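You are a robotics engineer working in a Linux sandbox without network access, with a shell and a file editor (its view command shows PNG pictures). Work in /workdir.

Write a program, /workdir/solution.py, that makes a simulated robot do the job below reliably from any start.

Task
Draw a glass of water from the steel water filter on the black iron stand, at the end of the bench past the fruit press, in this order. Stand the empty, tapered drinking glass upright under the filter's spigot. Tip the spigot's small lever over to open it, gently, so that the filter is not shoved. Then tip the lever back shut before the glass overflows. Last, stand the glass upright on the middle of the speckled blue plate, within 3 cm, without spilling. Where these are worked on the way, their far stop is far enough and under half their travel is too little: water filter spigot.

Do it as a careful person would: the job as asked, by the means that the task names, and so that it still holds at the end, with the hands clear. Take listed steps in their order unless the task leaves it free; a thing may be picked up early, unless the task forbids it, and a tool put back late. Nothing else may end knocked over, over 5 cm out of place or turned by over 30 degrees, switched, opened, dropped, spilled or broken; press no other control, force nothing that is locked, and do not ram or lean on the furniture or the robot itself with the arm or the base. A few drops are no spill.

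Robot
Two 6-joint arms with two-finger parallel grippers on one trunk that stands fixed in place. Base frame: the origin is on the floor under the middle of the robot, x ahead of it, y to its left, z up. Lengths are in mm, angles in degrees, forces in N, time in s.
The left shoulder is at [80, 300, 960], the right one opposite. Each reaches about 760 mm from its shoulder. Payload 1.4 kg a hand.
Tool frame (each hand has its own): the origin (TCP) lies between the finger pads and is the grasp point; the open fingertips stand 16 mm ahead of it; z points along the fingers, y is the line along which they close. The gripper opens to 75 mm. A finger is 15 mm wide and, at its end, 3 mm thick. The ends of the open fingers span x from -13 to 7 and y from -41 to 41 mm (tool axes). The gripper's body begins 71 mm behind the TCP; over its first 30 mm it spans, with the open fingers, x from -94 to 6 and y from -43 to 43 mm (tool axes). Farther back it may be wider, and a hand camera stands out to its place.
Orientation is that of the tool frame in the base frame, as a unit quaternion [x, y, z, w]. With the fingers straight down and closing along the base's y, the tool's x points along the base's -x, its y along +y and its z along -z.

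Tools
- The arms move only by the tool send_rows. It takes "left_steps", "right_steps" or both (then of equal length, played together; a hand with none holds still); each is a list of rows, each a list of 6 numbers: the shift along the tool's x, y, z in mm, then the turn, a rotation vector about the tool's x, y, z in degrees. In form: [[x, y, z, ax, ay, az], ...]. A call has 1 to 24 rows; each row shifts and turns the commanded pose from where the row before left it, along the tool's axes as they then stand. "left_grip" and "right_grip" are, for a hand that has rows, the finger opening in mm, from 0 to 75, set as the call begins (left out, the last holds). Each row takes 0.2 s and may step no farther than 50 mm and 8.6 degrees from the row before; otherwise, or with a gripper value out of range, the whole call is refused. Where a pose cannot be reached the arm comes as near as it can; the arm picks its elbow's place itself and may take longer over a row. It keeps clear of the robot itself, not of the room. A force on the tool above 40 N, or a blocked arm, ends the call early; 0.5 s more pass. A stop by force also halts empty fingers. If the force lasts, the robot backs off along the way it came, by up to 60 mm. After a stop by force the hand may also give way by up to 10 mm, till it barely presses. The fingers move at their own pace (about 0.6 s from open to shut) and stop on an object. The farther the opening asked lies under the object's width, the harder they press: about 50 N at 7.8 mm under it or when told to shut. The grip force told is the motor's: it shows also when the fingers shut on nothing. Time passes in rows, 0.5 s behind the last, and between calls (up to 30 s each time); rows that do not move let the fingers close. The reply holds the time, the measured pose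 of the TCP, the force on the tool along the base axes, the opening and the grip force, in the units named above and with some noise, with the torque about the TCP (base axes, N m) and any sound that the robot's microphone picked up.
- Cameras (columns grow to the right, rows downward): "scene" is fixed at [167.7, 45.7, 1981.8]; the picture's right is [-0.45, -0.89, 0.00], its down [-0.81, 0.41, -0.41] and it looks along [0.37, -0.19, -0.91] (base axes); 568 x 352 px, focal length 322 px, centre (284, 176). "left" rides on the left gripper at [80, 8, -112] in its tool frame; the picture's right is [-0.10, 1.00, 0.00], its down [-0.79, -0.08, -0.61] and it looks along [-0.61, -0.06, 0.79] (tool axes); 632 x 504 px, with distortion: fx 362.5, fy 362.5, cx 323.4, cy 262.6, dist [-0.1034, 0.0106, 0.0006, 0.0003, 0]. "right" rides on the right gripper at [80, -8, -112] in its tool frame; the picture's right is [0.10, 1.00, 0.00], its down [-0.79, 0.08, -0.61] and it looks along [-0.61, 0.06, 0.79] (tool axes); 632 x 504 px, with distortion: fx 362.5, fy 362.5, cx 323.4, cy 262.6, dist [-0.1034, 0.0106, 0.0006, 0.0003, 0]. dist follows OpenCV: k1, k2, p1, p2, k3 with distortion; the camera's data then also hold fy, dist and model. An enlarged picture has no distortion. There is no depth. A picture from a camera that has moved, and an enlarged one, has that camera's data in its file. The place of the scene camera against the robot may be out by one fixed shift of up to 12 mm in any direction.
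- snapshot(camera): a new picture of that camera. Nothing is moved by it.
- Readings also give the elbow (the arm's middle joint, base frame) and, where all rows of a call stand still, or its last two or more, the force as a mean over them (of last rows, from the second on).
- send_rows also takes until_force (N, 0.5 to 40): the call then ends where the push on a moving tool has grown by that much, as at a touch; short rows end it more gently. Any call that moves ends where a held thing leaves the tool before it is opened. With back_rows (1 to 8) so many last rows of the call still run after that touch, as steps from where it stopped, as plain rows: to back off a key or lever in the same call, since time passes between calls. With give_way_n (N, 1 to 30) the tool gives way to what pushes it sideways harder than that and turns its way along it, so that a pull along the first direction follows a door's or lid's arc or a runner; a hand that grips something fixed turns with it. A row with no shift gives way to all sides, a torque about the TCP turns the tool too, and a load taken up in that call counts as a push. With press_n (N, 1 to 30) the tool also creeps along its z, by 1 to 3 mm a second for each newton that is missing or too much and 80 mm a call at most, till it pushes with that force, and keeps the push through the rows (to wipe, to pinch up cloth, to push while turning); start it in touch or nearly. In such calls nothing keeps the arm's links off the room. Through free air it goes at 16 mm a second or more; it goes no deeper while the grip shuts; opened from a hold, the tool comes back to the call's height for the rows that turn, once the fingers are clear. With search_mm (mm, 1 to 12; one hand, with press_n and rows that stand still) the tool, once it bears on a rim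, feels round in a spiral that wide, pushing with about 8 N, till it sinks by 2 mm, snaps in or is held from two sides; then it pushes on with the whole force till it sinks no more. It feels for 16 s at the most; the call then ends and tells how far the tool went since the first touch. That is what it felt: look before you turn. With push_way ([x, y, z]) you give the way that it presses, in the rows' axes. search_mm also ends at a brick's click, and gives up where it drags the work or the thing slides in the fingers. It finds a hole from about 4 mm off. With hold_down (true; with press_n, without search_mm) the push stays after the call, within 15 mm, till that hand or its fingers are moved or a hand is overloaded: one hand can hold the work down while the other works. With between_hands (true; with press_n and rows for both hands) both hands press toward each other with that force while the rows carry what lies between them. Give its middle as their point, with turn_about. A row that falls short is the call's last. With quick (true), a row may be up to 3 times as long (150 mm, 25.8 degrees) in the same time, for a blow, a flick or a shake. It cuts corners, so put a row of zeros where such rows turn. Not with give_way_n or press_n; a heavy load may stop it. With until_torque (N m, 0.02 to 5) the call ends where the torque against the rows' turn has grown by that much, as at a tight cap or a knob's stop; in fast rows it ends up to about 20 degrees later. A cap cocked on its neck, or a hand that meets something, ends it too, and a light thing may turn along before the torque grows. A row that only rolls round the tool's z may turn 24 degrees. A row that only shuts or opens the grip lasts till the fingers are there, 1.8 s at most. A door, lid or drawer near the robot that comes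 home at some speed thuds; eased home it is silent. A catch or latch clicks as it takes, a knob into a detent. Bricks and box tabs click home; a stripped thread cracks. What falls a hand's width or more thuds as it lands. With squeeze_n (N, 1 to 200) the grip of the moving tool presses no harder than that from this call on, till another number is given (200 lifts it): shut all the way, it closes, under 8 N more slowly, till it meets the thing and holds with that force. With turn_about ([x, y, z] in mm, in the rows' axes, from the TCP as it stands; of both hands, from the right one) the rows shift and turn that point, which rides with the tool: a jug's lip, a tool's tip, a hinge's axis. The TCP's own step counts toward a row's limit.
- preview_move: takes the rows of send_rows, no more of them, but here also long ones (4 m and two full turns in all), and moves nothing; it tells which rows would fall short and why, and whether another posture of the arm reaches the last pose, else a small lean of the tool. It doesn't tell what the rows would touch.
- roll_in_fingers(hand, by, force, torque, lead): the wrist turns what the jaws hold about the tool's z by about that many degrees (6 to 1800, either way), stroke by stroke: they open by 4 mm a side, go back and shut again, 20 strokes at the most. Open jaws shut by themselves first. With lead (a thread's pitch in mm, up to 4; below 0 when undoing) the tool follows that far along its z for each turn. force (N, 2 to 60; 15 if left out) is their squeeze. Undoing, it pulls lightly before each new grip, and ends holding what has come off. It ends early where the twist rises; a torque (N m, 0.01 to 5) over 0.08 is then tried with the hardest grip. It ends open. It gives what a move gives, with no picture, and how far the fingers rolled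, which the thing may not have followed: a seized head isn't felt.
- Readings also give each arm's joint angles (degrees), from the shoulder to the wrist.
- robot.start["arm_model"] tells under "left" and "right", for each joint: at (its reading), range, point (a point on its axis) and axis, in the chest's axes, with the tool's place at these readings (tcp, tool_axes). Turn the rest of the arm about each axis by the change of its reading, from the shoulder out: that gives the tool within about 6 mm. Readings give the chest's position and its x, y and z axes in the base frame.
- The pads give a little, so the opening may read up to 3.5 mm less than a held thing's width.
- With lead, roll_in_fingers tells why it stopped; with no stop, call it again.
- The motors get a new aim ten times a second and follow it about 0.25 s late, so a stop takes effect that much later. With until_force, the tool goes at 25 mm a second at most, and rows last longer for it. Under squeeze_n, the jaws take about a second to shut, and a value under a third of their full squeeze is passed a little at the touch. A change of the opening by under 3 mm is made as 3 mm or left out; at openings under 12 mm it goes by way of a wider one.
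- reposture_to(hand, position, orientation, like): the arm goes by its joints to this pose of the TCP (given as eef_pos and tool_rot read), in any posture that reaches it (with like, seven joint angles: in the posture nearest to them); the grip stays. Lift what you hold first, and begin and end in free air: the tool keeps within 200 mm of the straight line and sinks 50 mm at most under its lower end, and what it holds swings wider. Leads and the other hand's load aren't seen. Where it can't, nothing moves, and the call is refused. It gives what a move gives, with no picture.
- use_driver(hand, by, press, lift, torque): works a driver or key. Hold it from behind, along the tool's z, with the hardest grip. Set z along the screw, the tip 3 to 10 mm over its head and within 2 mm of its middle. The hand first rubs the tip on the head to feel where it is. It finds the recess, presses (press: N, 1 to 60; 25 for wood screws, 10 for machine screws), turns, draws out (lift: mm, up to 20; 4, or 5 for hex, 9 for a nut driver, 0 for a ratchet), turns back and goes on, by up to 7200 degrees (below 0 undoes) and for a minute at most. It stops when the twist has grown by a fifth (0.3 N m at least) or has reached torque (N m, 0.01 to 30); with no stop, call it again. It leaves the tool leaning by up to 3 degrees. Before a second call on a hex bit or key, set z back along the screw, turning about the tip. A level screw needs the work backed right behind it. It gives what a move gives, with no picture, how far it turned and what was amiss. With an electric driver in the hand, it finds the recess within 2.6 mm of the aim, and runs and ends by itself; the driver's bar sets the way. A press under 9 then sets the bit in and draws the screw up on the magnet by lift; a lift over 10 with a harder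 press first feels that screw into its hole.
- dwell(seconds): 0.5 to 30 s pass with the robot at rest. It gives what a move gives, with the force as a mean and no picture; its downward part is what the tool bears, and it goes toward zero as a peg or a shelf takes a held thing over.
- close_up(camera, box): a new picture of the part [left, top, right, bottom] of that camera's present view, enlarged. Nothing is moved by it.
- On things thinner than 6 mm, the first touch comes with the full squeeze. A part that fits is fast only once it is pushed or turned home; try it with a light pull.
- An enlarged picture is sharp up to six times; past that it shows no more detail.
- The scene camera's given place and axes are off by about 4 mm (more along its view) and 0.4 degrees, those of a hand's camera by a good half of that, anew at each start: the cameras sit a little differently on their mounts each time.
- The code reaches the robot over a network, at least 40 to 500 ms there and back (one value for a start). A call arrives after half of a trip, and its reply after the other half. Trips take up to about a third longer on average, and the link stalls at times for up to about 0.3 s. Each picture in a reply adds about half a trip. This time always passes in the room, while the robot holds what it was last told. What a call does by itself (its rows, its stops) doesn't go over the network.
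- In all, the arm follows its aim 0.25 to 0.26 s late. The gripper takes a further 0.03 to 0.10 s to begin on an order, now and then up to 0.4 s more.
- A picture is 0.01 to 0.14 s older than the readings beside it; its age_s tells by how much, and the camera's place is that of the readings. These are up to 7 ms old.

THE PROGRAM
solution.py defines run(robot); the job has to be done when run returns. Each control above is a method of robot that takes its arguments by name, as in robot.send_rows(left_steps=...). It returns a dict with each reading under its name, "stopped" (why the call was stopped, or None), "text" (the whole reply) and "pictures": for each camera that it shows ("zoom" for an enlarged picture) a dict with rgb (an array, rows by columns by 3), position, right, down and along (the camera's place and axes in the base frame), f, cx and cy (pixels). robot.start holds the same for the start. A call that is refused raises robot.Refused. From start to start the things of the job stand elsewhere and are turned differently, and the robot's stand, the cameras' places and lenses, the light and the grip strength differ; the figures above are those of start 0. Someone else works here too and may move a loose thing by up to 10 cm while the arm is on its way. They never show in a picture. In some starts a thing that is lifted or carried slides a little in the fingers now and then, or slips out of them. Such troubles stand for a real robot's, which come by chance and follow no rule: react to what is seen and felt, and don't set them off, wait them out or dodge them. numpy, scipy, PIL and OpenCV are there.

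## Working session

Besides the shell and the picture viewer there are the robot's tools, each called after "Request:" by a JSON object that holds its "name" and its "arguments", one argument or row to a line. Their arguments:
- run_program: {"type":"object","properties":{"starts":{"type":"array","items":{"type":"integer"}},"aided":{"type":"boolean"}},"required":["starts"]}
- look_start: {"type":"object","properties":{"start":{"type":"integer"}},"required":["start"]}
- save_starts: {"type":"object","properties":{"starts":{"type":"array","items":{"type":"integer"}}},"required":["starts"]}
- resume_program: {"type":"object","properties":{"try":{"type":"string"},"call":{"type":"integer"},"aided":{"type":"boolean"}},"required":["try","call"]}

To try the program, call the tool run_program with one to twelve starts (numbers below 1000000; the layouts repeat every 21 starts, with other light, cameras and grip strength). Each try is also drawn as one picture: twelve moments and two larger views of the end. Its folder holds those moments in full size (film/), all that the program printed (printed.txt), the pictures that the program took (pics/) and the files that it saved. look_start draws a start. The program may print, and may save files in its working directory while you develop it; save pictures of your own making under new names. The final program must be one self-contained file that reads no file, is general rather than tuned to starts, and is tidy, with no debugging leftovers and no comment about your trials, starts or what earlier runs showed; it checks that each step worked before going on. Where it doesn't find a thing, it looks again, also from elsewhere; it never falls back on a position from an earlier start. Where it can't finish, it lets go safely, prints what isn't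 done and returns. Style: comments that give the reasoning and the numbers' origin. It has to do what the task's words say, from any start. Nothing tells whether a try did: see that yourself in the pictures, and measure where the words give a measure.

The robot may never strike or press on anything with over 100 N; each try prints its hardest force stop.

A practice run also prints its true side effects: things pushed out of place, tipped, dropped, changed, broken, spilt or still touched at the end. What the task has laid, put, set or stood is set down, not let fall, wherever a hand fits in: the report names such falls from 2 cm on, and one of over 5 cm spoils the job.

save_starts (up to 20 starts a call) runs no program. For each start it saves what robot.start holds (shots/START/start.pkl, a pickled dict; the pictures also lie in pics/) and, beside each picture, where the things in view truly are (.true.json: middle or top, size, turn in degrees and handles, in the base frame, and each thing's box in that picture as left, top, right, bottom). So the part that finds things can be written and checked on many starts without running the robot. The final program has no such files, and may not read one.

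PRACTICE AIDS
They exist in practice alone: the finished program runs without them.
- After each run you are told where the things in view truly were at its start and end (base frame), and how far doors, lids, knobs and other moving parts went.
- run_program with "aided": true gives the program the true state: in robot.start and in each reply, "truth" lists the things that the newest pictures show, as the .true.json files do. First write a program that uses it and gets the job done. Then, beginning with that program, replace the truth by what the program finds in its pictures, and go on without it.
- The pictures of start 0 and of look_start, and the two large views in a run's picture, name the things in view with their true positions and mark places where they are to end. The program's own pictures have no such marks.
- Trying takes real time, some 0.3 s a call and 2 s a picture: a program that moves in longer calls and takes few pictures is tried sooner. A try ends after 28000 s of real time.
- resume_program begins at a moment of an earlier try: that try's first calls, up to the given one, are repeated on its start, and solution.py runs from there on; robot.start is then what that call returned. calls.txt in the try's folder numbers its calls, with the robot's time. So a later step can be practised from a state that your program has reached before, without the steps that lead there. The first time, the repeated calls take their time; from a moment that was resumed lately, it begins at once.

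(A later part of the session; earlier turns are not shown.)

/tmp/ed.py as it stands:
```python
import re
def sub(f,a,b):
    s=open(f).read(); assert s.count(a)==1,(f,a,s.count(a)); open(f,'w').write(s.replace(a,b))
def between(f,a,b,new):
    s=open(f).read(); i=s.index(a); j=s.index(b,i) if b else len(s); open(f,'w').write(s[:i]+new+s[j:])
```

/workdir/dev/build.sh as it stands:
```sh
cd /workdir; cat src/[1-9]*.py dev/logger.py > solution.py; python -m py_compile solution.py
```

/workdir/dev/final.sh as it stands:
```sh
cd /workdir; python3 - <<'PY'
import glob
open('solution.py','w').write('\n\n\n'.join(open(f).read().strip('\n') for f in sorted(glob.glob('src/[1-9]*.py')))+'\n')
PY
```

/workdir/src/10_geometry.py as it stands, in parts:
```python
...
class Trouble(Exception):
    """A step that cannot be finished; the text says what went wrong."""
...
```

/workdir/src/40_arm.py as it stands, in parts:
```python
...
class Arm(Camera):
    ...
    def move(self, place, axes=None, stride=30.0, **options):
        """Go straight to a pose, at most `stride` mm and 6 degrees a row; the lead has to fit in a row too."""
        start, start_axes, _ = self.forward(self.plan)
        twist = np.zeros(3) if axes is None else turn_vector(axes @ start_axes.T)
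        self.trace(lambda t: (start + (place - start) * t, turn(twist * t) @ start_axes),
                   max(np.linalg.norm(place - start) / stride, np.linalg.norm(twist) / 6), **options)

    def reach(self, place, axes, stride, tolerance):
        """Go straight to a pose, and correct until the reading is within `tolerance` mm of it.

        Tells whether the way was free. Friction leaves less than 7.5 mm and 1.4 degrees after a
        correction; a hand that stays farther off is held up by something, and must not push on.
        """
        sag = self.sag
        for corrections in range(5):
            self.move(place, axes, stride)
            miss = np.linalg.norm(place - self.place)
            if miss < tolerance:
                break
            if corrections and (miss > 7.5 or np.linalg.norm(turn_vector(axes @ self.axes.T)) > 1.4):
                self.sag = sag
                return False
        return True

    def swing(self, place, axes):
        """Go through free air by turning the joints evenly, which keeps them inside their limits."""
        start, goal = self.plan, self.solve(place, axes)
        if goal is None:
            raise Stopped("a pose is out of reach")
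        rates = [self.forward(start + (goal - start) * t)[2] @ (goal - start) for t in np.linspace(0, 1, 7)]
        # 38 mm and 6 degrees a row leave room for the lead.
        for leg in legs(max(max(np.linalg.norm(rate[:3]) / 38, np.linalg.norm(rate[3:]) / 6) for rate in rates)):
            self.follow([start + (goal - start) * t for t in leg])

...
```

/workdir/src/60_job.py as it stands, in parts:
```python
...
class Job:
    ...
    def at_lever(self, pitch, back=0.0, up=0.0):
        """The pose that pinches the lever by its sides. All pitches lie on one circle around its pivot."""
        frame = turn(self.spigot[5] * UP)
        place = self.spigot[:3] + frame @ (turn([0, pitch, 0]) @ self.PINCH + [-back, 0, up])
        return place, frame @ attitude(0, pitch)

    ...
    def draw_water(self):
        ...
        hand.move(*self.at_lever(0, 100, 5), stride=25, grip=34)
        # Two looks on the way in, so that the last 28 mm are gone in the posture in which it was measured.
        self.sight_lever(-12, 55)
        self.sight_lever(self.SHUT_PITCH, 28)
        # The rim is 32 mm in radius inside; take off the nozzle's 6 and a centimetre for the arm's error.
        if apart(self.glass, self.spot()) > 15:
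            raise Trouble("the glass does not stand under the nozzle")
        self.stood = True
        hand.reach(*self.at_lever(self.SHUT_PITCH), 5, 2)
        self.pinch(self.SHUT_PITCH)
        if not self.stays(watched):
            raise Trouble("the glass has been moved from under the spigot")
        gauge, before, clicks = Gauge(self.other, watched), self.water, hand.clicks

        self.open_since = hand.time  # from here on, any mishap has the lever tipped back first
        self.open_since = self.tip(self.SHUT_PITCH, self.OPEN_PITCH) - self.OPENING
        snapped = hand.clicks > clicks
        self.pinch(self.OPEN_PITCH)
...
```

```bash
cd /workdir; sh dev/final.sh; md5sum solution.py; for s in 220 216; do echo == $s; grep -E "set_down|sight_lever|draw_water>reach|pinch|tip|Spigot|PRINT|gauge" runs/033_start$s/fits.txt | head -34 | cut -c1-140; done
```

```text
8a2c367602e6a7b160c42cbc78f598fe  solution.py
== 220
  [4] scene Spigot [ 701 -453 1084] [  0.2  -0.1  -0.4 -26.3] q 0.98 err [  6  -3 -22]
  [8] right Spigot [ 710 -451 1105] [ -0.6   0.1   2.7 -18.8] q 0.91 err [15 -1 -1]
  [9] right Spigot [ 705 -449 1104] [  0.    0.8   2.2 -20.9] q 0.88 err [10  1 -2]
[41] 57.5 set_down>carry>reach r [ 699 -448  987] w 66.8 g 700 -446 914 1 
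[43] 60.2 stand_under_spigot>set_down>lower r [ 702 -446  981] w 66.8 g 702 -447 910 0 
[44] 61.9 set_down>lower>bear r [ 702 -447  980] w 66.8 g 703 -447 910 0 
[45] 62.7 set_down>let_go>grip r [ 701 -445  976] w 75.1 g 703 -447 910 0 
[46] 65.5 stand_under_spigot>set_down>let_go r [ 626 -428  978] w 75.1 g 703 -447 910 0 
[55] 82.6 draw_water>sight_lever>reach r [ 655 -449 1125] w 34.0 g 703 -447 910 0 lever -0.0 695 -450 
[56] 83.6 draw_water>sight_lever>reach r [ 653 -453 1126] w 34.0 g 703 -447 910 0 lever -0.0 695 -450 
  [57] right Spigot [ 700 -450 1107] [ -1.1   0.3   0.8 -25.1] q 0.93 err [5 0 1]
[58] 85.8 draw_water>sight_lever>reach r [ 663 -453 1118] w 34.0 g 703 -447 910 0 lever -0.0 695 -450 
[59] 86.8 draw_water>sight_lever>reach r [ 665 -453 1122] w 34.0 g 703 -447 910 0 lever -0.0 695 -450 
  [60] right Spigot [ 701 -447 1111] [  0.2   0.5   0.8 -28.5] q 1.00 err [6 3 5]
[61] 90.2 fill_glass>draw_water>reach r [ 691 -447 1129] w 34.0 g 703 -447 910 0 
[62] 91.4 fill_glass>draw_water>reach r [ 694 -450 1118] w 34.0 g 703 -447 910 0 
[63] 92.4 fill_glass>draw_water>reach r [ 694 -448 1115] w 34.0 g 703 -447 910 0 
[64] 93.7 fill_glass>draw_water>reach r [ 692 -449 1123] w 34.0 g 703 -447 910 0 
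[65] 94.9 draw_water>pinch>grip r [ 692 -450 1123] w 11.2 g 703 -447 910 0 
[68] 98.2 fill_glass>draw_water>tip r [ 702 -448 1124] w 11.2 g 703 -447 910 0 lever 34.7 695 -449 
[69] 99.3 draw_water>tip>grip r [ 701 -448 1121] w 26.3 g 703 -447 910 0 lever 50.0 695 -449 ['heard: click']
[70] 100.3 draw_water>pinch>grip r [ 701 -448 1121] w 11.7 g 703 -447 910 0 lever 50.0 695 -449 
  [71] gauge 78
  [73] gauge 112
  [75] gauge 144
[77] 107.0 draw_water>shut_spigot>tip r [ 692 -450 1119] w 11.7 g 703 -447 910 0 lever 15.9 695 -449 
[78] 108.5 shut_spigot>tip>grip r [ 692 -449 1119] w 25.7 g 703 -447 910 0 lever 0.0 695 -449 ['heard: click']
  [80] right Spigot [ 700 -448 1112] [ -0.2  -0.4   0.3 -26.2] q 0.91 err [5 1 6]
  [82] gauge 219
PRINT The glass holds about 219 ml.
[117] 163.9 set_down>carry>reach r [552 -38 986] w 66.1 g 553 -32 916 1 
[119] 166.6 stand_on_plate>set_down>lower r [551 -35 979] w 66.1 g 554 -32 910 1 
[120] 168.3 set_down>lower>bear r [551 -35 977] w 66.1 g 554 -32 910 1 
[121] 169.1 set_down>let_go>grip r [550 -35 976] w 75.1 g 554 -32 910 0 
== 216
  [4] scene Spigot [ 699 -453 1104] [ -0.5   0.3   0.2 -25.2] q 1.00 err [ 4 -3 -2]
  [8] right Spigot [ 708 -451 1103] [ -0.6   0.9   2.7 -20. ] q 0.95 err [13 -1 -3]
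  [9] right Spigot [ 708 -449 1107] [ -0.2  -0.1   2.4 -22. ] q 0.95 err [13  1  1]
[39] 64.8 set_down>carry>reach r [ 678 -448  986] w 65.2 g 679 -446 916 1 
[41] 67.8 stand_under_spigot>set_down>lower r [ 679 -447  979] w 65.2 g 679 -446 910 1 
[42] 69.6 set_down>lower>bear r [ 680 -448  978] w 65.2 g 680 -446 910 0 
[43] 71.0 set_down>let_go>grip r [ 679 -448  978] w 75.0 g 680 -445 910 0 
[44] 74.1 stand_under_spigot>set_down>let_go r [ 606 -429  980] w 75.0 g 680 -445 910 0 
[53] 92.8 draw_water>sight_lever>reach r [ 631 -450 1124] w 34.0 g 680 -445 910 0 
  [54] right Spigot [ 702 -448 1107] [ -1.2   0.3   1.1 -24.8] q 0.97 err [7 2 1]
[55] 95.9 draw_water>sight_lever>reach r [ 665 -449 1123] w 34.0 g 680 -445 910 0 lever -0.0 695 -450 
  [56] right Spigot [ 701 -448 1109] [ -0.4  -0.    1.1 -26.5] q 1.00 err [6 2 3]
[57] 99.5 fill_glass>draw_water>reach r [ 691 -450 1119] w 34.0 g 680 -445 910 0 
[58] 100.7 draw_water>pinch>grip r [ 691 -450 1119] w 11.6 g 680 -445 910 0 
[61] 104.7 fill_glass>draw_water>tip r [ 701 -450 1122] w 11.6 g 680 -445 910 0 
[62] 105.9 draw_water>tip>grip r [ 700 -451 1123] w 26.4 g 680 -445 910 0 ['heard: click']
[63] 107.1 draw_water>pinch>grip r [ 701 -450 1123] w 11.6 g 680 -445 910 0 
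  [64] gauge 91
  [66] gauge 136
[68] 113.5 draw_water>shut_spigot>tip r [ 692 -451 1119] w 11.6 g 680 -445 910 0 
[69] 114.5 shut_spigot>tip>grip r [ 692 -452 1119] w 25.6 g 680 -445 910 0 ['heard: click']
  [71] right Spigot [ 702 -452 1109] [  0.2   0.1   1.1 -26.7] q 0.88 err [ 5 -1  3]
  [73] gauge 223
PRINT The glass holds about 223 ml.
[117] 191.4 set_down>carry>reach r [558  37 992] w 65.0 g 556 43 920 2 
[119] 194.7 carry_onto_plate>set_down>lower r [556  38 986] w 65.0 g 556 42 914 2 
[120] 196.5 set_down>lower>bear r [555  39 984] w 65.0 g 557 42 914 3 
[121] 198.1 set_down>let_go>grip r [555  39 984] w 75.0 g 558 43 915 0 
[122] 201.1 carry_onto_plate>set_down>let_go r [494  -6 987] w 75.0 g 558 43 915 0 
PRINT The glass stands 6 mm from the plate's middle.
```

```bash
cd /workdir; awk '/set_down>let_go>grip/{if(!a){a=NR}} {l[NR]=$0} END{for(i=a;i<a+62;i++)print l[i]}' runs/033_start217/fits.txt | cut -c1-150
```

```text
[40] 57.9 set_down>let_go>grip r [ 671 -448  981] w 75.1 g 674 -448 910 0 
[41] 60.7 stand_under_spigot>set_down>let_go r [ 598 -432  982] w 75.1 g 674 -448 910 0 
[42] 62.2 fill_glass>draw_water>face_glass r [ 562 -422 1011] w 75.1 g 674 -448 910 0 
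[43] 65.3 draw_water>post_watcher>rise l [ 305  301 1100] w 75.1 g 674 -448 910 0 
[44] 69.1 draw_water>post_watcher>swing l [ 352   15 1100] w 75.1 g 674 -448 910 0 
[45] 70.4 fill_glass>draw_water>post_watcher l [ 353   17 1047] w 75.1 g 674 -448 910 0 
  [46] left Glass [ 694 -479  901] [1.5 1.7 0. ] q 0.88 err [ 20 -31  -9]
  [47] left Glass [ 695 -479  902] [1.6 1.5 0. ] q 0.86 err [ 21 -31  -8]
  [48] right Glass [ 673 -440  911] [-0.4 -0.1  0. ] q 0.89 err [-1  8  1]
[49] 76.0 fill_glass>draw_water r [ 578 -453 1132] w 34.0 g 674 -448 910 0 
[50] 78.0 draw_water>sight_lever>reach r [ 620 -451 1130] w 34.0 g 674 -448 910 0 
  [51] right Spigot [ 698 -442 1106] [ -1.1   0.3   1.7 -25.1] q 0.98 err [3 8 0]
[52] 81.0 draw_water>sight_lever>reach r [ 660 -447 1128] w 34.0 g 674 -448 910 0 lever -0.0 695 -450 
  [53] right Spigot [ 697 -444 1109] [ -0.4   0.1   1.7 -27. ] q 1.00 err [2 6 3]
PRINT Trouble: the glass does not stand under the nozzle
[54] 82.8 get_clear>let_go>grip r [ 660 -448 1128] w 75.1 g 674 -448 910 0 
[55] 85.7 get_clear>let_go r [ 587 -450 1130] w 75.1 g 674 -448 910 0 
[56] 87.0 <lambda>>park>rise l [ 353   17 1097] w 75.1 g 674 -448 910 0 
[57] 90.9 <lambda>>park>swing l [ 329  300 1103] w 75.1 g 674 -448 910 0 
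[58] 94.4 find_spigot>find_spigot>swing r [ 585 -423 1135] w 75.1 g 674 -448 910 0 
  [59] right Spigot [ 706 -445 1109] [  1.7  -0.6   1.8 -20.1] q 0.94 err [11  5  3]
  [60] right Spigot [ 701 -448 1108] [ -0.2  -0.1   1.5 -22.8] q 0.95 err [6 2 2]
[61] 98.8 <genexpr>>overlook>swing r [ 567 -416 1068] w 75.1 g 674 -448 910 0 
  [63] right Glass [ 671 -443  910] [0.4 0.3 0. ] q 0.97 err [-3  5  0]
[64] 102.6 stand_under_spigot>pick>reach r [ 610 -432  980] w 75.1 g 642 -490 910 0 
  [65] right Glass [ 681 -454  914] [4.1 1.1 0. ] q 0.31 err [39 36  4]
PRINT Trouble: the glass is no longer where the hand was going
[66] 104.4 get_clear>let_go>grip r [ 609 -432  979] w 75.1 g 642 -490 910 0 
[67] 107.2 get_clear>let_go r [ 537 -414  981] w 75.1 g 642 -490 910 0 
[68] 108.3 <lambda>>park>swing l [ 331  300 1099] w 75.1 g 642 -490 910 0 
[69] 110.2 find_spigot>lift_hand>rise r [ 536 -414 1092] w 75.1 g 642 -490 910 0 
[70] 111.8 find_spigot>find_spigot>swing r [ 583 -421 1138] w 75.1 g 642 -490 910 0 
  [71] right Spigot [ 706 -450 1108] [ -0.1  -0.2   1.7 -19.8] q 0.94 err [11  0  2]
  [72] right Spigot [ 701 -449 1107] [ -0.2   0.    1.2 -23.2] q 0.95 err [6 1 1]
[73] 116.3 <genexpr>>overlook>swing r [ 570 -422 1062] w 75.1 g 642 -490 910 0 
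  [75] right Glass [ 639 -489  912] [-0.2 -0.6  0. ] q 0.87 err [-3  1  2]
[76] 119.1 <genexpr>>overlook>swing r [ 535 -457 1060] w 75.1 g 642 -490 910 0 
  [78] right Glass [ 636 -488  909] [0.3 0.6 0. ] q 0.94 err [-6  2 -1]
[79] 123.0 stand_under_spigot>pick>reach r [ 580 -472  987] w 75.1 g 642 -490 910 0 
  [80] right Glass [ 642 -491  911] [-0.8 -0.2  0. ] q 0.92 err [ 0 -1  1]
[81] 125.8 stand_under_spigot>pick>reach r [ 612 -480  981] w 75.1 g 642 -490 910 0 
  [82] right Glass [ 641 -487  909] [-0.1  0.1  0. ] q 0.91 err [-1  3 -1]
[83] 128.5 stand_under_spigot>pick>reach r [ 639 -488  982] w 75.1 g 642 -490 910 0 
  [84] right Glass [ 641 -487  910] [0.4 0.7 0. ] q 0.86 err [-1  3  0]
[85] 130.6 stand_under_spigot>pick>grip r [ 639 -488  983] w 66.4 g 642 -490 910 1 
  [86] held d [0 0 0 0 0] q 0.83 err [1 2 3]
[87] 133.6 stand_under_spigot>carry>bear r [ 639 -489  984] w 66.4 g 643 -490 910 1 
[88] 135.0 stand_under_spigot>carry>reach r [ 639 -491  991] w 66.4 g 643 -490 915 1 
[89] 136.1 stand_under_spigot>carry>reach r [ 640 -488  996] w 66.4 g 643 -490 920 1 
  [90] held d [0 0 0 0 0] q 0.77 err [1 3 6]
[91] 139.8 stand_under_spigot>carry>reach r [ 681 -449 1009] w 66.4 g 684 -451 934 1 
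[92] 140.8 stand_under_spigot>carry>reach r [ 681 -448  999] w 66.4 g 685 -450 924 1 
  [93] held d [0 0 0 0 0] q 0.92 err [1 3 5]
[94] 143.2 set_down>carry>reach r [ 683 -449  992] w 66.4 g 686 -450 918 1 
  [95] held d [ 0  0  1  0 -1] q 0.97 err [2 2 5]
[96] 146.2 stand_under_spigot>set_down>lower r [ 682 -449  984] w 66.4 g 686 -449 910 1 
[97] 147.8 set_down>lower>bear r [ 682 -449  983] w 66.4 g 686 -449 910 1 
[98] 149.2 set_down>let_go>grip r [ 681 -450  981] w 75.1 g 685 -449 910 0 
[99] 152.0 stand_under_spigot>set_down>let_go r [ 608 -434  981] w 75.1 g 685 -449 910 0 
[100] 153.5 fill_glass>draw_water>face_glass r [ 574 -423 1010] w 75.1 g 685 -449 910 0 
[101] 154.6 draw_water>post_watcher>rise l [ 332  301 1102] w 75.1 g 685 -449 910 0 
[102] 158.6 draw_water>post_watcher>swing l [ 378   21 1103] w 75.1 g 685 -449 910 0 
```

```bash
cd /workdir; cat > /tmp/e3.py <<'E'
import sys; sys.path.insert(0,'/tmp')
from ed import *
between('src/40_arm.py','    def reach(self, place, axes, stride, tolerance):','    def swing(','''    def reach(self, place, axes, stride, tolerance):
        """Go straight to a pose, and correct until the reading is within `tolerance` mm of it.

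        Tells whether the way was free. Friction may make a correction overshoot, but a hand that stays
        over 6 mm off to the same side is held up by something, and must not push on.
        """
        sag, last = self.sag, np.zeros(3)
        for _ in range(5):
            self.move(place, axes, stride)
            miss = place - self.place
            if np.linalg.norm(miss) < tolerance:
                break
            if miss @ last > 0 and np.linalg.norm([miss, last], axis=1).min() > 6:
                self.sag = sag
                return False
            last = miss
        return True

''')
sub('src/60_job.py','''        hand.reach(*self.at_lever(self.SHUT_PITCH), 5, 2)
''','''        if not hand.reach(*self.at_lever(self.SHUT_PITCH), 5, 2):
            raise Trouble("the hand is held up on its way to the lever")
''')
E
python3 /tmp/e3.py; sh dev/build.sh; grep -n "def carry" -A32 src/60_job.py | sed -n 1,34p
```

```text
235:    def carry(self, place, height, yaw=None, stride=18, firm=True):
236-        """Bring the glass to a height over the bench at this place, with the fingers along `yaw`.
237-
238-        At 18 mm a row, eased, the water's surface tilts by about a degree. `firm` asks for a new
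239-        grip after a slide; without it, the glass is lifted again as it now sits.
240-        """
241-        hand, hold, goal = self.hand, self.hold, np.r_[place[:2], self.bench[2] + height]
242-        hand.bear(GLASS.WEIGHT + 0.0098 * self.water)
243-        for _ in range(16):  # twice the stages of the longest way
244-            foot = hold.glass()[:3]
245-            lifting = foot[2] < goal[2] - 10
246-            share = 0 if lifting else 1 / max(np.ceil(apart(foot, goal) / self.STAGE), 1)
247-            twist = 0 if yaw is None else share * (yaw - heading(hand.axes[:, 2]))
248-            pose = hold.pose(np.r_[(foot + share * (goal - foot))[:2], goal[2]], twist)
249-            # The joints' friction leaves 2 or 3 mm of error, so only the last stage asks for that little.
250-            free, seat = hand.reach(*pose, 8 if lifting else stride, 3.5 if share == 1 else 6), hold.foot
251-            self.check_hold()
252-            if firm and hold.slid():
253-                raise Trouble("the glass has slid in the fingers")
254-            if free and np.linalg.norm(self.glass[:3] - goal) < 7:
255-                return
256-            # A glass that has slid down stands on the bench and is lifted again; else something is in the way.
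257-            if np.linalg.norm(hold.foot - seat) < 4 and (not free or np.linalg.norm(self.glass[:3] - foot) < 3):
258-                break
259-        hand.move(hand.place - 15 * level(heading(hand.axes[:, 2])), stride=8)  # so as not to scrape down along it
260-        raise Trouble("the glass is held up on its way")
261-
262-    def lower(self, place, height=0.0):
263-        """Lower the glass onto a top at this height over the bench.
264-
265-        Friction swamps the force readings, but the soft joints tell instead: once the arm stops
266-        bearing the weight, a glass that does not stand yet sinks on, by 15 mm or more.
267-        """
--
```

Request:
{"name": "run_program", "arguments": {
  "starts": [203,208,211,214,213,219,205,218],
  "aided": true
}}

```text
start 203: the program ran to its end; ended at 208 s after 153 calls; force stops 0; side effects: none; picture: runs/034_start203/film.png
truly, at the start (base frame, mm): drinking glass middle [542.0, -98.0, 968.0], turned 73.0 degrees; spot under the filter spigot top [685.0, -450.0, 910.0], turned -90.0 degrees; dinner plate middle [560.0, 92.0, 921.0], turned -6.0 degrees; coffee bean jar middle [500.0, 346.0, 960.0], turned 90.0 degrees; mug middle [471.0, 536.0, 954.0], turned 180.0 degrees; mug middle [610.0, 465.0, 954.0], turned 90.0 degrees; fifth bench cabinet drawer middle [644.0, -230.0, 755.0], slid to 0.0 (shut 0.0, open 410.0); fourth bench cabinet top drawer middle [644.0, 510.0, 755.0], slid to 0.0 (shut 0.0, open 410.0); coffee mill crank middle [675.0, 150.0, 1073.0], turned to 0.0 degrees (shut 0.0, open 360.0)
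truly, at the end (base frame, mm): drinking glass middle [559.0, 91.0, 973.0], turned 95.0 degrees; spot under the filter spigot top [685.0, -450.0, 910.0], turned -90.0 degrees; dinner plate middle [560.0, 92.0, 921.0], turned -6.0 degrees; coffee bean jar middle [500.0, 346.0, 960.0], turned 90.0 degrees; mug middle [471.0, 536.0, 954.0], turned 180.0 degrees; mug middle [610.0, 465.0, 954.0], turned 90.0 degrees; coffee mill crank middle [675.0, 150.0, 1073.0], turned to 0.0 degrees (shut 0.0, open 360.0)
truly, parts that move: fifth bench cabinet drawer slides from 0 (shut) to 410 (open) mm: 0 at the start, 0 to 0 on the way, 0 at the end; fourth bench cabinet top drawer slides from 0 (shut) to 410 (open) mm: 0 at the start, 0 to 0 on the way, 0 at the end; coffee mill crank turns from 0 (shut) to 360 (open) degrees: 0 at the start, 0 to 0 on the way, 0 at the end; water filter spigot turns from 0 (shut) to 50 (open) degrees: -0 at the start, -0 to -0 on the way, 0 at the end; fruit press lever turns from 0 (shut) to 75 (open) degrees: 0 at the start, 0 to 0 on the way, 0 at the end; grain mill crank turns from 0 (shut) to 360 (open) degrees: 0 at the start, 0 to 0 on the way, 0 at the end
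Trouble: the glass is no longer where the hand was going
The glass holds about 219 ml.
The glass stands 1 mm from the plate's middle.

start 208: the program ran to its end; ended at 283 s after 158 calls; force stops 0; side effects: none; picture: runs/034_start208/film.png
truly, at the start (base frame, mm): drinking glass middle [541.0, -426.0, 968.0], turned -157.0 degrees; spot under the filter spigot top [685.0, -450.0, 910.0], turned -90.0 degrees; dinner plate middle [499.0, -32.0, 921.0], turned -2.0 degrees; mug middle [471.0, 348.0, 954.0], turned 180.0 degrees; coffee bean jar middle [500.0, 158.0, 960.0], turned 90.0 degrees; dent corn jar middle [500.0, 488.0, 960.0], turned 90.0 degrees; mug middle [610.0, 277.0, 954.0], turned 90.0 degrees; meat bowl middle [500.0, 608.0, 933.0], turned 90.0 degrees; fifth bench cabinet drawer middle [644.0, -230.0, 755.0], slid to 0.0 (shut 0.0, open 410.0); fourth bench cabinet top drawer middle [644.0, 510.0, 755.0], slid to 0.0 (shut 0.0, open 410.0); coffee mill crank middle [675.0, 150.0, 1073.0], turned to 0.0 degrees (shut 0.0, open 360.0)
truly, at the end (base frame, mm): drinking glass middle [495.0, -33.0, 973.0], turned -113.0 degrees; spot under the filter spigot top [685.0, -450.0, 910.0], turned -90.0 degrees; dinner plate middle [499.0, -32.0, 921.0], turned -2.0 degrees; mug middle [471.0, 348.0, 954.0], turned 180.0 degrees; coffee bean jar middle [500.0, 158.0, 960.0], turned 90.0 degrees; dent corn jar middle [500.0, 488.0, 960.0], turned 90.0 degrees; mug middle [610.0, 277.0, 954.0], turned 90.0 degrees; coffee mill crank middle [675.0, 150.0, 1073.0], turned to 0.0 degrees (shut 0.0, open 360.0); meat bowl middle [500.0, 608.0, 933.0], turned 90.0 degrees; grain mill crank middle [687.0, 480.0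, 1091.0], turned to 0.0 degrees (shut 0.0, open 360.0); baseboard heater thermostat dial middle [30.0, -597.0, 1215.0], turned to 0.0 degrees (shut 0.0, open 240.0)
truly, parts that move: fifth bench cabinet drawer slides from 0 (shut) to 410 (open) mm: 0 at the start, 0 to 0 on the way, 0 at the end; fourth bench cabinet top drawer slides from 0 (shut) to 410 (open) mm: 0 at the start, 0 to 0 on the way, 0 at the end; coffee mill crank turns from 0 (shut) to 360 (open) degrees: 0 at the start, 0 to 0 on the way, 0 at the end; water filter spigot turns from 0 (shut) to 50 (open) degrees: -0 at the start, -0 to -0 on the way, 0 at the end; baseboard heater thermostat dial turns from 0 (shut) to 240 (open) degrees: 0 at the start, 0 to 0 on the way, 0 at the end; fruit press lever turns from 0 (shut) to 75 (open) degrees: 0 at the start, 0 to 0 on the way, 0 at the end; grain mill crank turns from 0 (shut) to 360 (open) degrees: 0 at the start, 0 to 0 on the way, 0 at the end
Trouble: the glass has slid in the fingers
The glass holds about 213 ml.
The glass stands 5 mm from the plate's middle.

start 211: the program ran to its end; ended at 217 s after 154 calls; force stops 0; side effects: none; picture: runs/034_start211/film.png
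truly, at the start (base frame, mm): drinking glass middle [536.0, -243.0, 968.0], turned 88.0 degrees; spot under the filter spigot top [685.0, -450.0, 910.0], turned -90.0 degrees; water filter spigot middle [690.0, -450.0, 1116.0], turned to -0.0 degrees (shut 0.0, open 50.0); dinner plate middle [501.0, -8.0, 921.0], turned 172.0 degrees; mug middle [471.0, 360.0, 954.0], turned 180.0 degrees; coffee bean jar middle [500.0, 170.0, 960.0], turned 90.0 degrees; dent corn jar middle [500.0, 500.0, 960.0], turned 90.0 degrees; fifth bench cabinet drawer middle [644.0, -230.0, 755.0], slid to 0.0 (shut 0.0, open 410.0); fourth bench cabinet top drawer middle [644.0, 510.0, 755.0], slid to 0.0 (shut 0.0, open 410.0)
truly, at the end (base frame, mm): drinking glass middle [499.0, -9.0, 973.0], turned 105.0 degrees; spot under the filter spigot top [685.0, -450.0, 910.0], turned -90.0 degrees; water filter spigot middle [690.0, -450.0, 1116.0], turned to 0.0 degrees (shut 0.0, open 50.0); dinner plate middle [501.0, -8.0, 921.0], turned 172.0 degrees; mug middle [471.0, 360.0, 954.0], turned 180.0 degrees; coffee bean jar middle [500.0, 170.0, 960.0], turned 90.0 degrees; dent corn jar middle [500.0, 500.0, 960.0], turned 90.0 degrees; mug middle [610.0, 289.0, 954.0], turned 90.0 degrees; coffee mill crank middle [675.0, 150.0, 1073.0], turned to 0.0 degrees (shut 0.0, open 360.0)
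truly, parts that move: water filter spigot turns from 0 (shut) to 50 (open) degrees: -0 at the start, -0 to 50 on the way, 0 at the end; fifth bench cabinet drawer slides from 0 (shut) to 410 (open) mm: 0 at the start, 0 to 0 on the way, 0 at the end; fourth bench cabinet top drawer slides from 0 (shut) to 410 (open) mm: 0 at the start, 0 to 0 on the way, 0 at the end; fruit press lever turns from 0 (shut) to 75 (open) degrees: 0 at the start, 0 to 0 on the way, 0 at the end; coffee mill crank turns from 0 (shut) to 360 (open) degrees: 0 at the start, 0 to 0 on the way, 0 at the end; grain mill crank turns from 0 (shut) to 360 (open) degrees: 0 at the start, 0 to 0 on the way, 0 at the end
Trouble: the glass has slid in the fingers
The glass holds about 216 ml.
The glass stands 3 mm from the plate's middle.

start 214: the program ran to its end; ended at 356 s after 183 calls; force stops 0; side effects: none; picture: runs/034_start214/film.png
truly, at the start (base frame, mm): drinking glass middle [586.0, -147.0, 968.0], turned -126.0 degrees; spot under the filter spigot top [685.0, -450.0, 910.0], turned -90.0 degrees; dinner plate middle [594.0, 163.0, 921.0], turned -13.0 degrees; coffee bean jar middle [500.0, 384.0, 960.0], turned 90.0 degrees; mug middle [610.0, 503.0, 954.0], turned 90.0 degrees; fifth bench cabinet drawer middle [644.0, -230.0, 755.0], slid to 0.0 (shut 0.0, open 410.0); fourth bench cabinet top drawer middle [644.0, 510.0, 755.0], slid to 0.0 (shut 0.0, open 410.0); coffee mill crank middle [675.0, 150.0, 1073.0], turned to 0.0 degrees (shut 0.0, open 360.0)
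truly, at the end (base frame, mm): drinking glass middle [588.0, 168.0, 973.0], turned -89.0 degrees; spot under the filter spigot top [685.0, -450.0, 910.0], turned -90.0 degrees; dinner plate middle [594.0, 163.0, 921.0], turned -12.0 degrees; coffee bean jar middle [500.0, 384.0, 960.0], turned 90.0 degrees; coffee mill crank middle [675.0, 150.0, 1073.0], turned to 0.0 degrees (shut 0.0, open 360.0)
truly, parts that move: fifth bench cabinet drawer slides from 0 (shut) to 410 (open) mm: 0 at the start, 0 to 0 on the way, 0 at the end; fourth bench cabinet top drawer slides from 0 (shut) to 410 (open) mm: 0 at the start, 0 to 0 on the way, 0 at the end; coffee mill crank turns from 0 (shut) to 360 (open) degrees: 0 at the start, 0 to 0 on the way, 0 at the end; water filter spigot turns from 0 (shut) to 50 (open) degrees: -0 at the start, -0 to -0 on the way, 0 at the end; fruit press lever turns from 0 (shut) to 75 (open) degrees: 0 at the start, 0 to 0 on the way, 0 at the end; grain mill crank turns from 0 (shut) to 360 (open) degrees: 0 at the start, 0 to 0 on the way, 0 at the end
The glass holds about 219 ml.
Trouble: the glass has slid in the fingers
The glass stands 9 mm from the plate's middle.

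start 213: the program ran to its end; ended at 181 s after 124 calls; force stops 0; side effects: none; picture: runs/034_start213/film.png
truly, at the start (base frame, mm): drinking glass middle [449.0, -472.0, 968.0], turned -60.0 degrees; spot under the filter spigot top [685.0, -500.0, 910.0], turned -90.0 degrees; dinner plate middle [513.0, -56.0, 921.0], turned -169.0 degrees; mug middle [471.0, 337.0, 954.0], turned 180.0 degrees; coffee bean jar middle [500.0, 147.0, 960.0], turned 90.0 degrees; dent corn jar middle [500.0, 477.0, 960.0], turned 90.0 degrees; mug middle [610.0, 266.0, 954.0], turned 90.0 degrees; venison cube middle [486.0, 582.0, 930.0], turned 90.0 degrees; venison cube middle [515.0, 582.0, 930.0], turned 90.0 degrees; meat bowl middle [500.0, 597.0, 933.0], turned 90.0 degrees; fourth bench cabinet top drawer middle [644.0, 460.0, 755.0], slid to 0.0 (shut 0.0, open 410.0)
truly, at the end (base frame, mm): drinking glass middle [510.0, -58.0, 973.0], turned -1.0 degrees; spot under the filter spigot top [685.0, -500.0, 910.0], turned -90.0 degrees; dinner plate middle [513.0, -56.0, 921.0], turned -169.0 degrees; mug middle [471.0, 337.0, 954.0], turned 180.0 degrees; coffee bean jar middle [500.0, 147.0, 960.0], turned 90.0 degrees; dent corn jar middle [500.0, 477.0, 960.0], turned 90.0 degrees; mug middle [610.0, 266.0, 954.0], turned 90.0 degrees; venison cube middle [486.0, 582.0, 930.0], turned 90.0 degrees; venison cube middle [515.0, 582.0, 930.0], turned 90.0 degrees; meat bowl middle [500.0, 597.0, 933.0], turned 90.0 degrees; grain mill crank middle [687.0, 430.0, 1091.0], turned to 0.0 degrees (shut 0.0, open 360.0); coffee mill crank middle [675.0, 100.0, 1073.0], turned to 0.0 degrees (shut 0.0, open 360.0)
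truly, parts that move: fourth bench cabinet top drawer slides from 0 (shut) to 410 (open) mm: 0 at the start, 0 to 0 on the way, 0 at the end; water filter spigot turns from 0 (shut) to 50 (open) degrees: -0 at the start, -0 to -0 on the way, 0 at the end; fruit press lever turns from 0 (shut) to 75 (open) degrees: 0 at the start, 0 to 0 on the way, 0 at the end; fifth bench cabinet drawer slides from 0 (shut) to 410 (open) mm: 0 at the start, 0 to 0 on the way, 0 at the end; grain mill crank turns from 0 (shut) to 360 (open) degrees: 0 at the start, 0 to 0 on the way, 0 at the end; coffee mill crank turns from 0 (shut) to 360 (open) degrees: 0 at the start, 0 to 0 on the way, 0 at the end
The glass holds about 213 ml.
The glass stands 1 mm from the plate's middle.

start 219: the program ran to its end; ended at 283 s after 167 calls; force stops 0; side effects: none; picture: runs/034_start219/film.png
truly, at the start (base frame, mm): drinking glass middle [607.0, -76.0, 968.0], turned 44.0 degrees; spot under the filter spigot top [685.0, -450.0, 910.0], turned -90.0 degrees; dinner plate middle [568.0, 173.0, 921.0], turned 103.0 degrees; coffee bean jar middle [500.0, 384.0, 960.0], turned 90.0 degrees; mug middle [471.0, 574.0, 954.0], turned 180.0 degrees; mug middle [610.0, 503.0, 954.0], turned 90.0 degrees; fifth bench cabinet drawer middle [644.0, -230.0, 755.0], slid to 0.0 (shut 0.0, open 410.0); fourth bench cabinet top drawer middle [644.0, 510.0, 755.0], slid to 0.0 (shut 0.0, open 410.0); coffee mill crank middle [675.0, 150.0, 1073.0], turned to 0.0 degrees (shut 0.0, open 360.0)
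truly, at the end (base frame, mm): drinking glass middle [567.0, 173.0, 973.0], turned 75.0 degrees; spot under the filter spigot top [685.0, -450.0, 910.0], turned -90.0 degrees; dinner plate middle [568.0, 173.0, 921.0], turned 103.0 degrees; coffee bean jar middle [500.0, 384.0, 960.0], turned 90.0 degrees; mug middle [471.0, 574.0, 954.0], turned 180.0 degrees; mug middle [610.0, 503.0, 954.0], turned 90.0 degrees; coffee mill crank middle [675.0, 150.0, 1073.0], turned to 0.0 degrees (shut 0.0, open 360.0); grain mill crank middle [687.0, 480.0, 1091.0], turned to 0.0 degrees (shut 0.0, open 360.0)
truly, parts that move: fifth bench cabinet drawer slides from 0 (shut) to 410 (open) mm: 0 at the start, 0 to 0 on the way, 0 at the end; fourth bench cabinet top drawer slides from 0 (shut) to 410 (open) mm: 0 at the start, 0 to 0 on the way, 0 at the end; coffee mill crank turns from 0 (shut) to 360 (open) degrees: 0 at the start, 0 to 0 on the way, 0 at the end; water filter spigot turns from 0 (shut) to 50 (open) degrees: -0 at the start, -0 to -0 on the way, 0 at the end; fruit press lever turns from 0 (shut) to 75 (open) degrees: 0 at the start, 0 to 0 on the way, 0 at the end; grain mill crank turns from 0 (shut) to 360 (open) degrees: 0 at the start, 0 to 0 on the way, 0 at the end
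The glass holds about 216 ml.
The glass stands 1 mm from the plate's middle.

start 205: the program ran to its end; ended at 171 s after 127 calls; force stops 0; side effects: none; picture: runs/034_start205/film.png
truly, at the start (base frame, mm): drinking glass middle [613.0, -290.0, 968.0], turned 112.0 degrees; spot under the filter spigot top [685.0, -450.0, 910.0], turned -90.0 degrees; dinner plate middle [541.0, 7.0, 921.0], turned -22.0 degrees; coffee bean jar middle [500.0, 310.0, 960.0], turned 90.0 degrees; mug middle [471.0, 500.0, 954.0], turned 180.0 degrees; mug middle [610.0, 429.0, 954.0], turned 90.0 degrees; fifth bench cabinet drawer middle [644.0, -230.0, 755.0], slid to 0.0 (shut 0.0, open 410.0); fourth bench cabinet top drawer middle [644.0, 510.0, 755.0], slid to 0.0 (shut 0.0, open 410.0); coffee mill crank middle [675.0, 150.0, 1073.0], turned to 0.0 degrees (shut 0.0, open 360.0)
truly, at the end (base frame, mm): drinking glass middle [538.0, 5.0, 973.0], turned 143.0 degrees; spot under the filter spigot top [685.0, -450.0, 910.0], turned -90.0 degrees; dinner plate middle [541.0, 7.0, 921.0], turned -22.0 degrees; coffee bean jar middle [500.0, 310.0, 960.0], turned 90.0 degrees; mug middle [471.0, 500.0, 954.0], turned 180.0 degrees; mug middle [610.0, 429.0, 954.0], turned 90.0 degrees; coffee mill crank middle [675.0, 150.0, 1073.0], turned to 0.0 degrees (shut 0.0, open 360.0); baseboard heater thermostat dial middle [30.0, -597.0, 1215.0], turned to 0.0 degrees (shut 0.0, open 240.0)
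truly, parts that move: fifth bench cabinet drawer slides from 0 (shut) to 410 (open) mm: 0 at the start, 0 to 0 on the way, 0 at the end; fourth bench cabinet top drawer slides from 0 (shut) to 410 (open) mm: 0 at the start, 0 to 0 on the way, 0 at the end; coffee mill crank turns from 0 (shut) to 360 (open) degrees: 0 at the start, 0 to 0 on the way, 0 at the end; water filter spigot turns from 0 (shut) to 50 (open) degrees: -0 at the start, -0 to -0 on the way, 0 at the end; baseboard heater thermostat dial turns from 0 (shut) to 240 (open) degrees: 0 at the start, 0 to 0 on the way, 0 at the end; fruit press lever turns from 0 (shut) to 75 (open) degrees: 0 at the start, 0 to 0 on the way, 0 at the end; grain mill crank turns from 0 (shut) to 360 (open) degrees: 0 at the start, 0 to 0 on the way, 0 at the end
The glass holds about 216 ml.
The glass stands 4 mm from the plate's middle.

start 218: the program ran to its end; ended at 205 s after 120 calls; force stops 0; side effects: none; picture: runs/034_start218/film.png
truly, at the start (base frame, mm): drinking glass middle [470.0, -281.0, 968.0], turned 22.0 degrees; spot under the filter spigot top [685.0, -450.0, 910.0], turned -90.0 degrees; dinner plate middle [567.0, 79.0, 921.0], turned -138.0 degrees; coffee bean jar middle [500.0, 309.0, 960.0], turned 90.0 degrees; mug middle [471.0, 499.0, 954.0], turned 180.0 degrees; mug middle [610.0, 428.0, 954.0], turned 90.0 degrees; baseboard heater thermostat dial middle [30.0, -597.0, 1215.0], turned to 0.0 degrees (shut 0.0, open 240.0); dent corn jar middle [500.0, 639.0, 960.0], turned 90.0 degrees; fourth bench cabinet top drawer middle [644.0, 510.0, 755.0], slid to 0.0 (shut 0.0, open 410.0); hanging scale pan middle [-200.0, -393.0, 1014.0], slid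 to 0.0 (shut 0.0, open 50.0); coffee mill crank middle [675.0, 150.0, 1073.0], turned to 0.0 degrees (shut 0.0, open 360.0)
truly, at the end (base frame, mm): drinking glass middle [563.0, 77.0, 973.0], turned 74.0 degrees; spot under the filter spigot top [685.0, -450.0, 910.0], turned -90.0 degrees; dinner plate middle [567.0, 79.0, 921.0], turned -138.0 degrees; coffee bean jar middle [500.0, 309.0, 960.0], turned 90.0 degrees; mug middle [471.0, 499.0, 954.0], turned 180.0 degrees; mug middle [610.0, 428.0, 954.0], turned 90.0 degrees; coffee mill crank middle [675.0, 150.0, 1073.0], turned to 0.0 degrees (shut 0.0, open 360.0); grain mill crank middle [687.0, 480.0, 1091.0], turned to 0.0 degrees (shut 0.0, open 360.0); dent corn jar middle [500.0, 639.0, 960.0], turned 90.0 degrees; baseboard heater thermostat dial middle [30.0, -597.0, 1215.0], turned to 0.0 degrees (shut 0.0, open 240.0)
truly, parts that move: baseboard heater thermostat dial turns from 0 (shut) to 240 (open) degrees: 0 at the start, 0 to 0 on the way, 0 at the end; fourth bench cabinet top drawer slides from 0 (shut) to 410 (open) mm: 0 at the start, 0 to 0 on the way, 0 at the end; hanging scale pan slides from 0 (shut) to 50 (open) mm: 0 at the start, 0 to 0 on the way, 0 at the end; coffee mill crank turns from 0 (shut) to 360 (open) degrees: 0 at the start, 0 to 0 on the way, 0 at the end; water filter spigot turns from 0 (shut) to 50 (open) degrees: -0 at the start, -0 to -0 on the way, 0 at the end; fruit press lever turns from 0 (shut) to 75 (open) degrees: 0 at the start, 0 to 0 on the way, 0 at the end; fifth bench cabinet drawer slides from 0 (shut) to 410 (open) mm: 0 at the start, 0 to 0 on the way, 0 at the end; grain mill crank turns from 0 (shut) to 360 (open) degrees: 0 at the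 start, 0 to 0 on the way, 0 at the end
The glass holds about 210 ml.
The glass stands 3 mm from the plate's middle.
```

```bash
cd /workdir; sh dev/final.sh; python3 -m py_compile solution.py && wc solution.py; awk 'length>120' solution.py | wc -l; grep -n -i -E "fits.txt|logger|debug|truth|open\(" solution.py; ls runs | tail -5
```

```text
 1431  9460 72839 solution.py
0
034_start211
034_start213
034_start214
034_start218
034_start219
```

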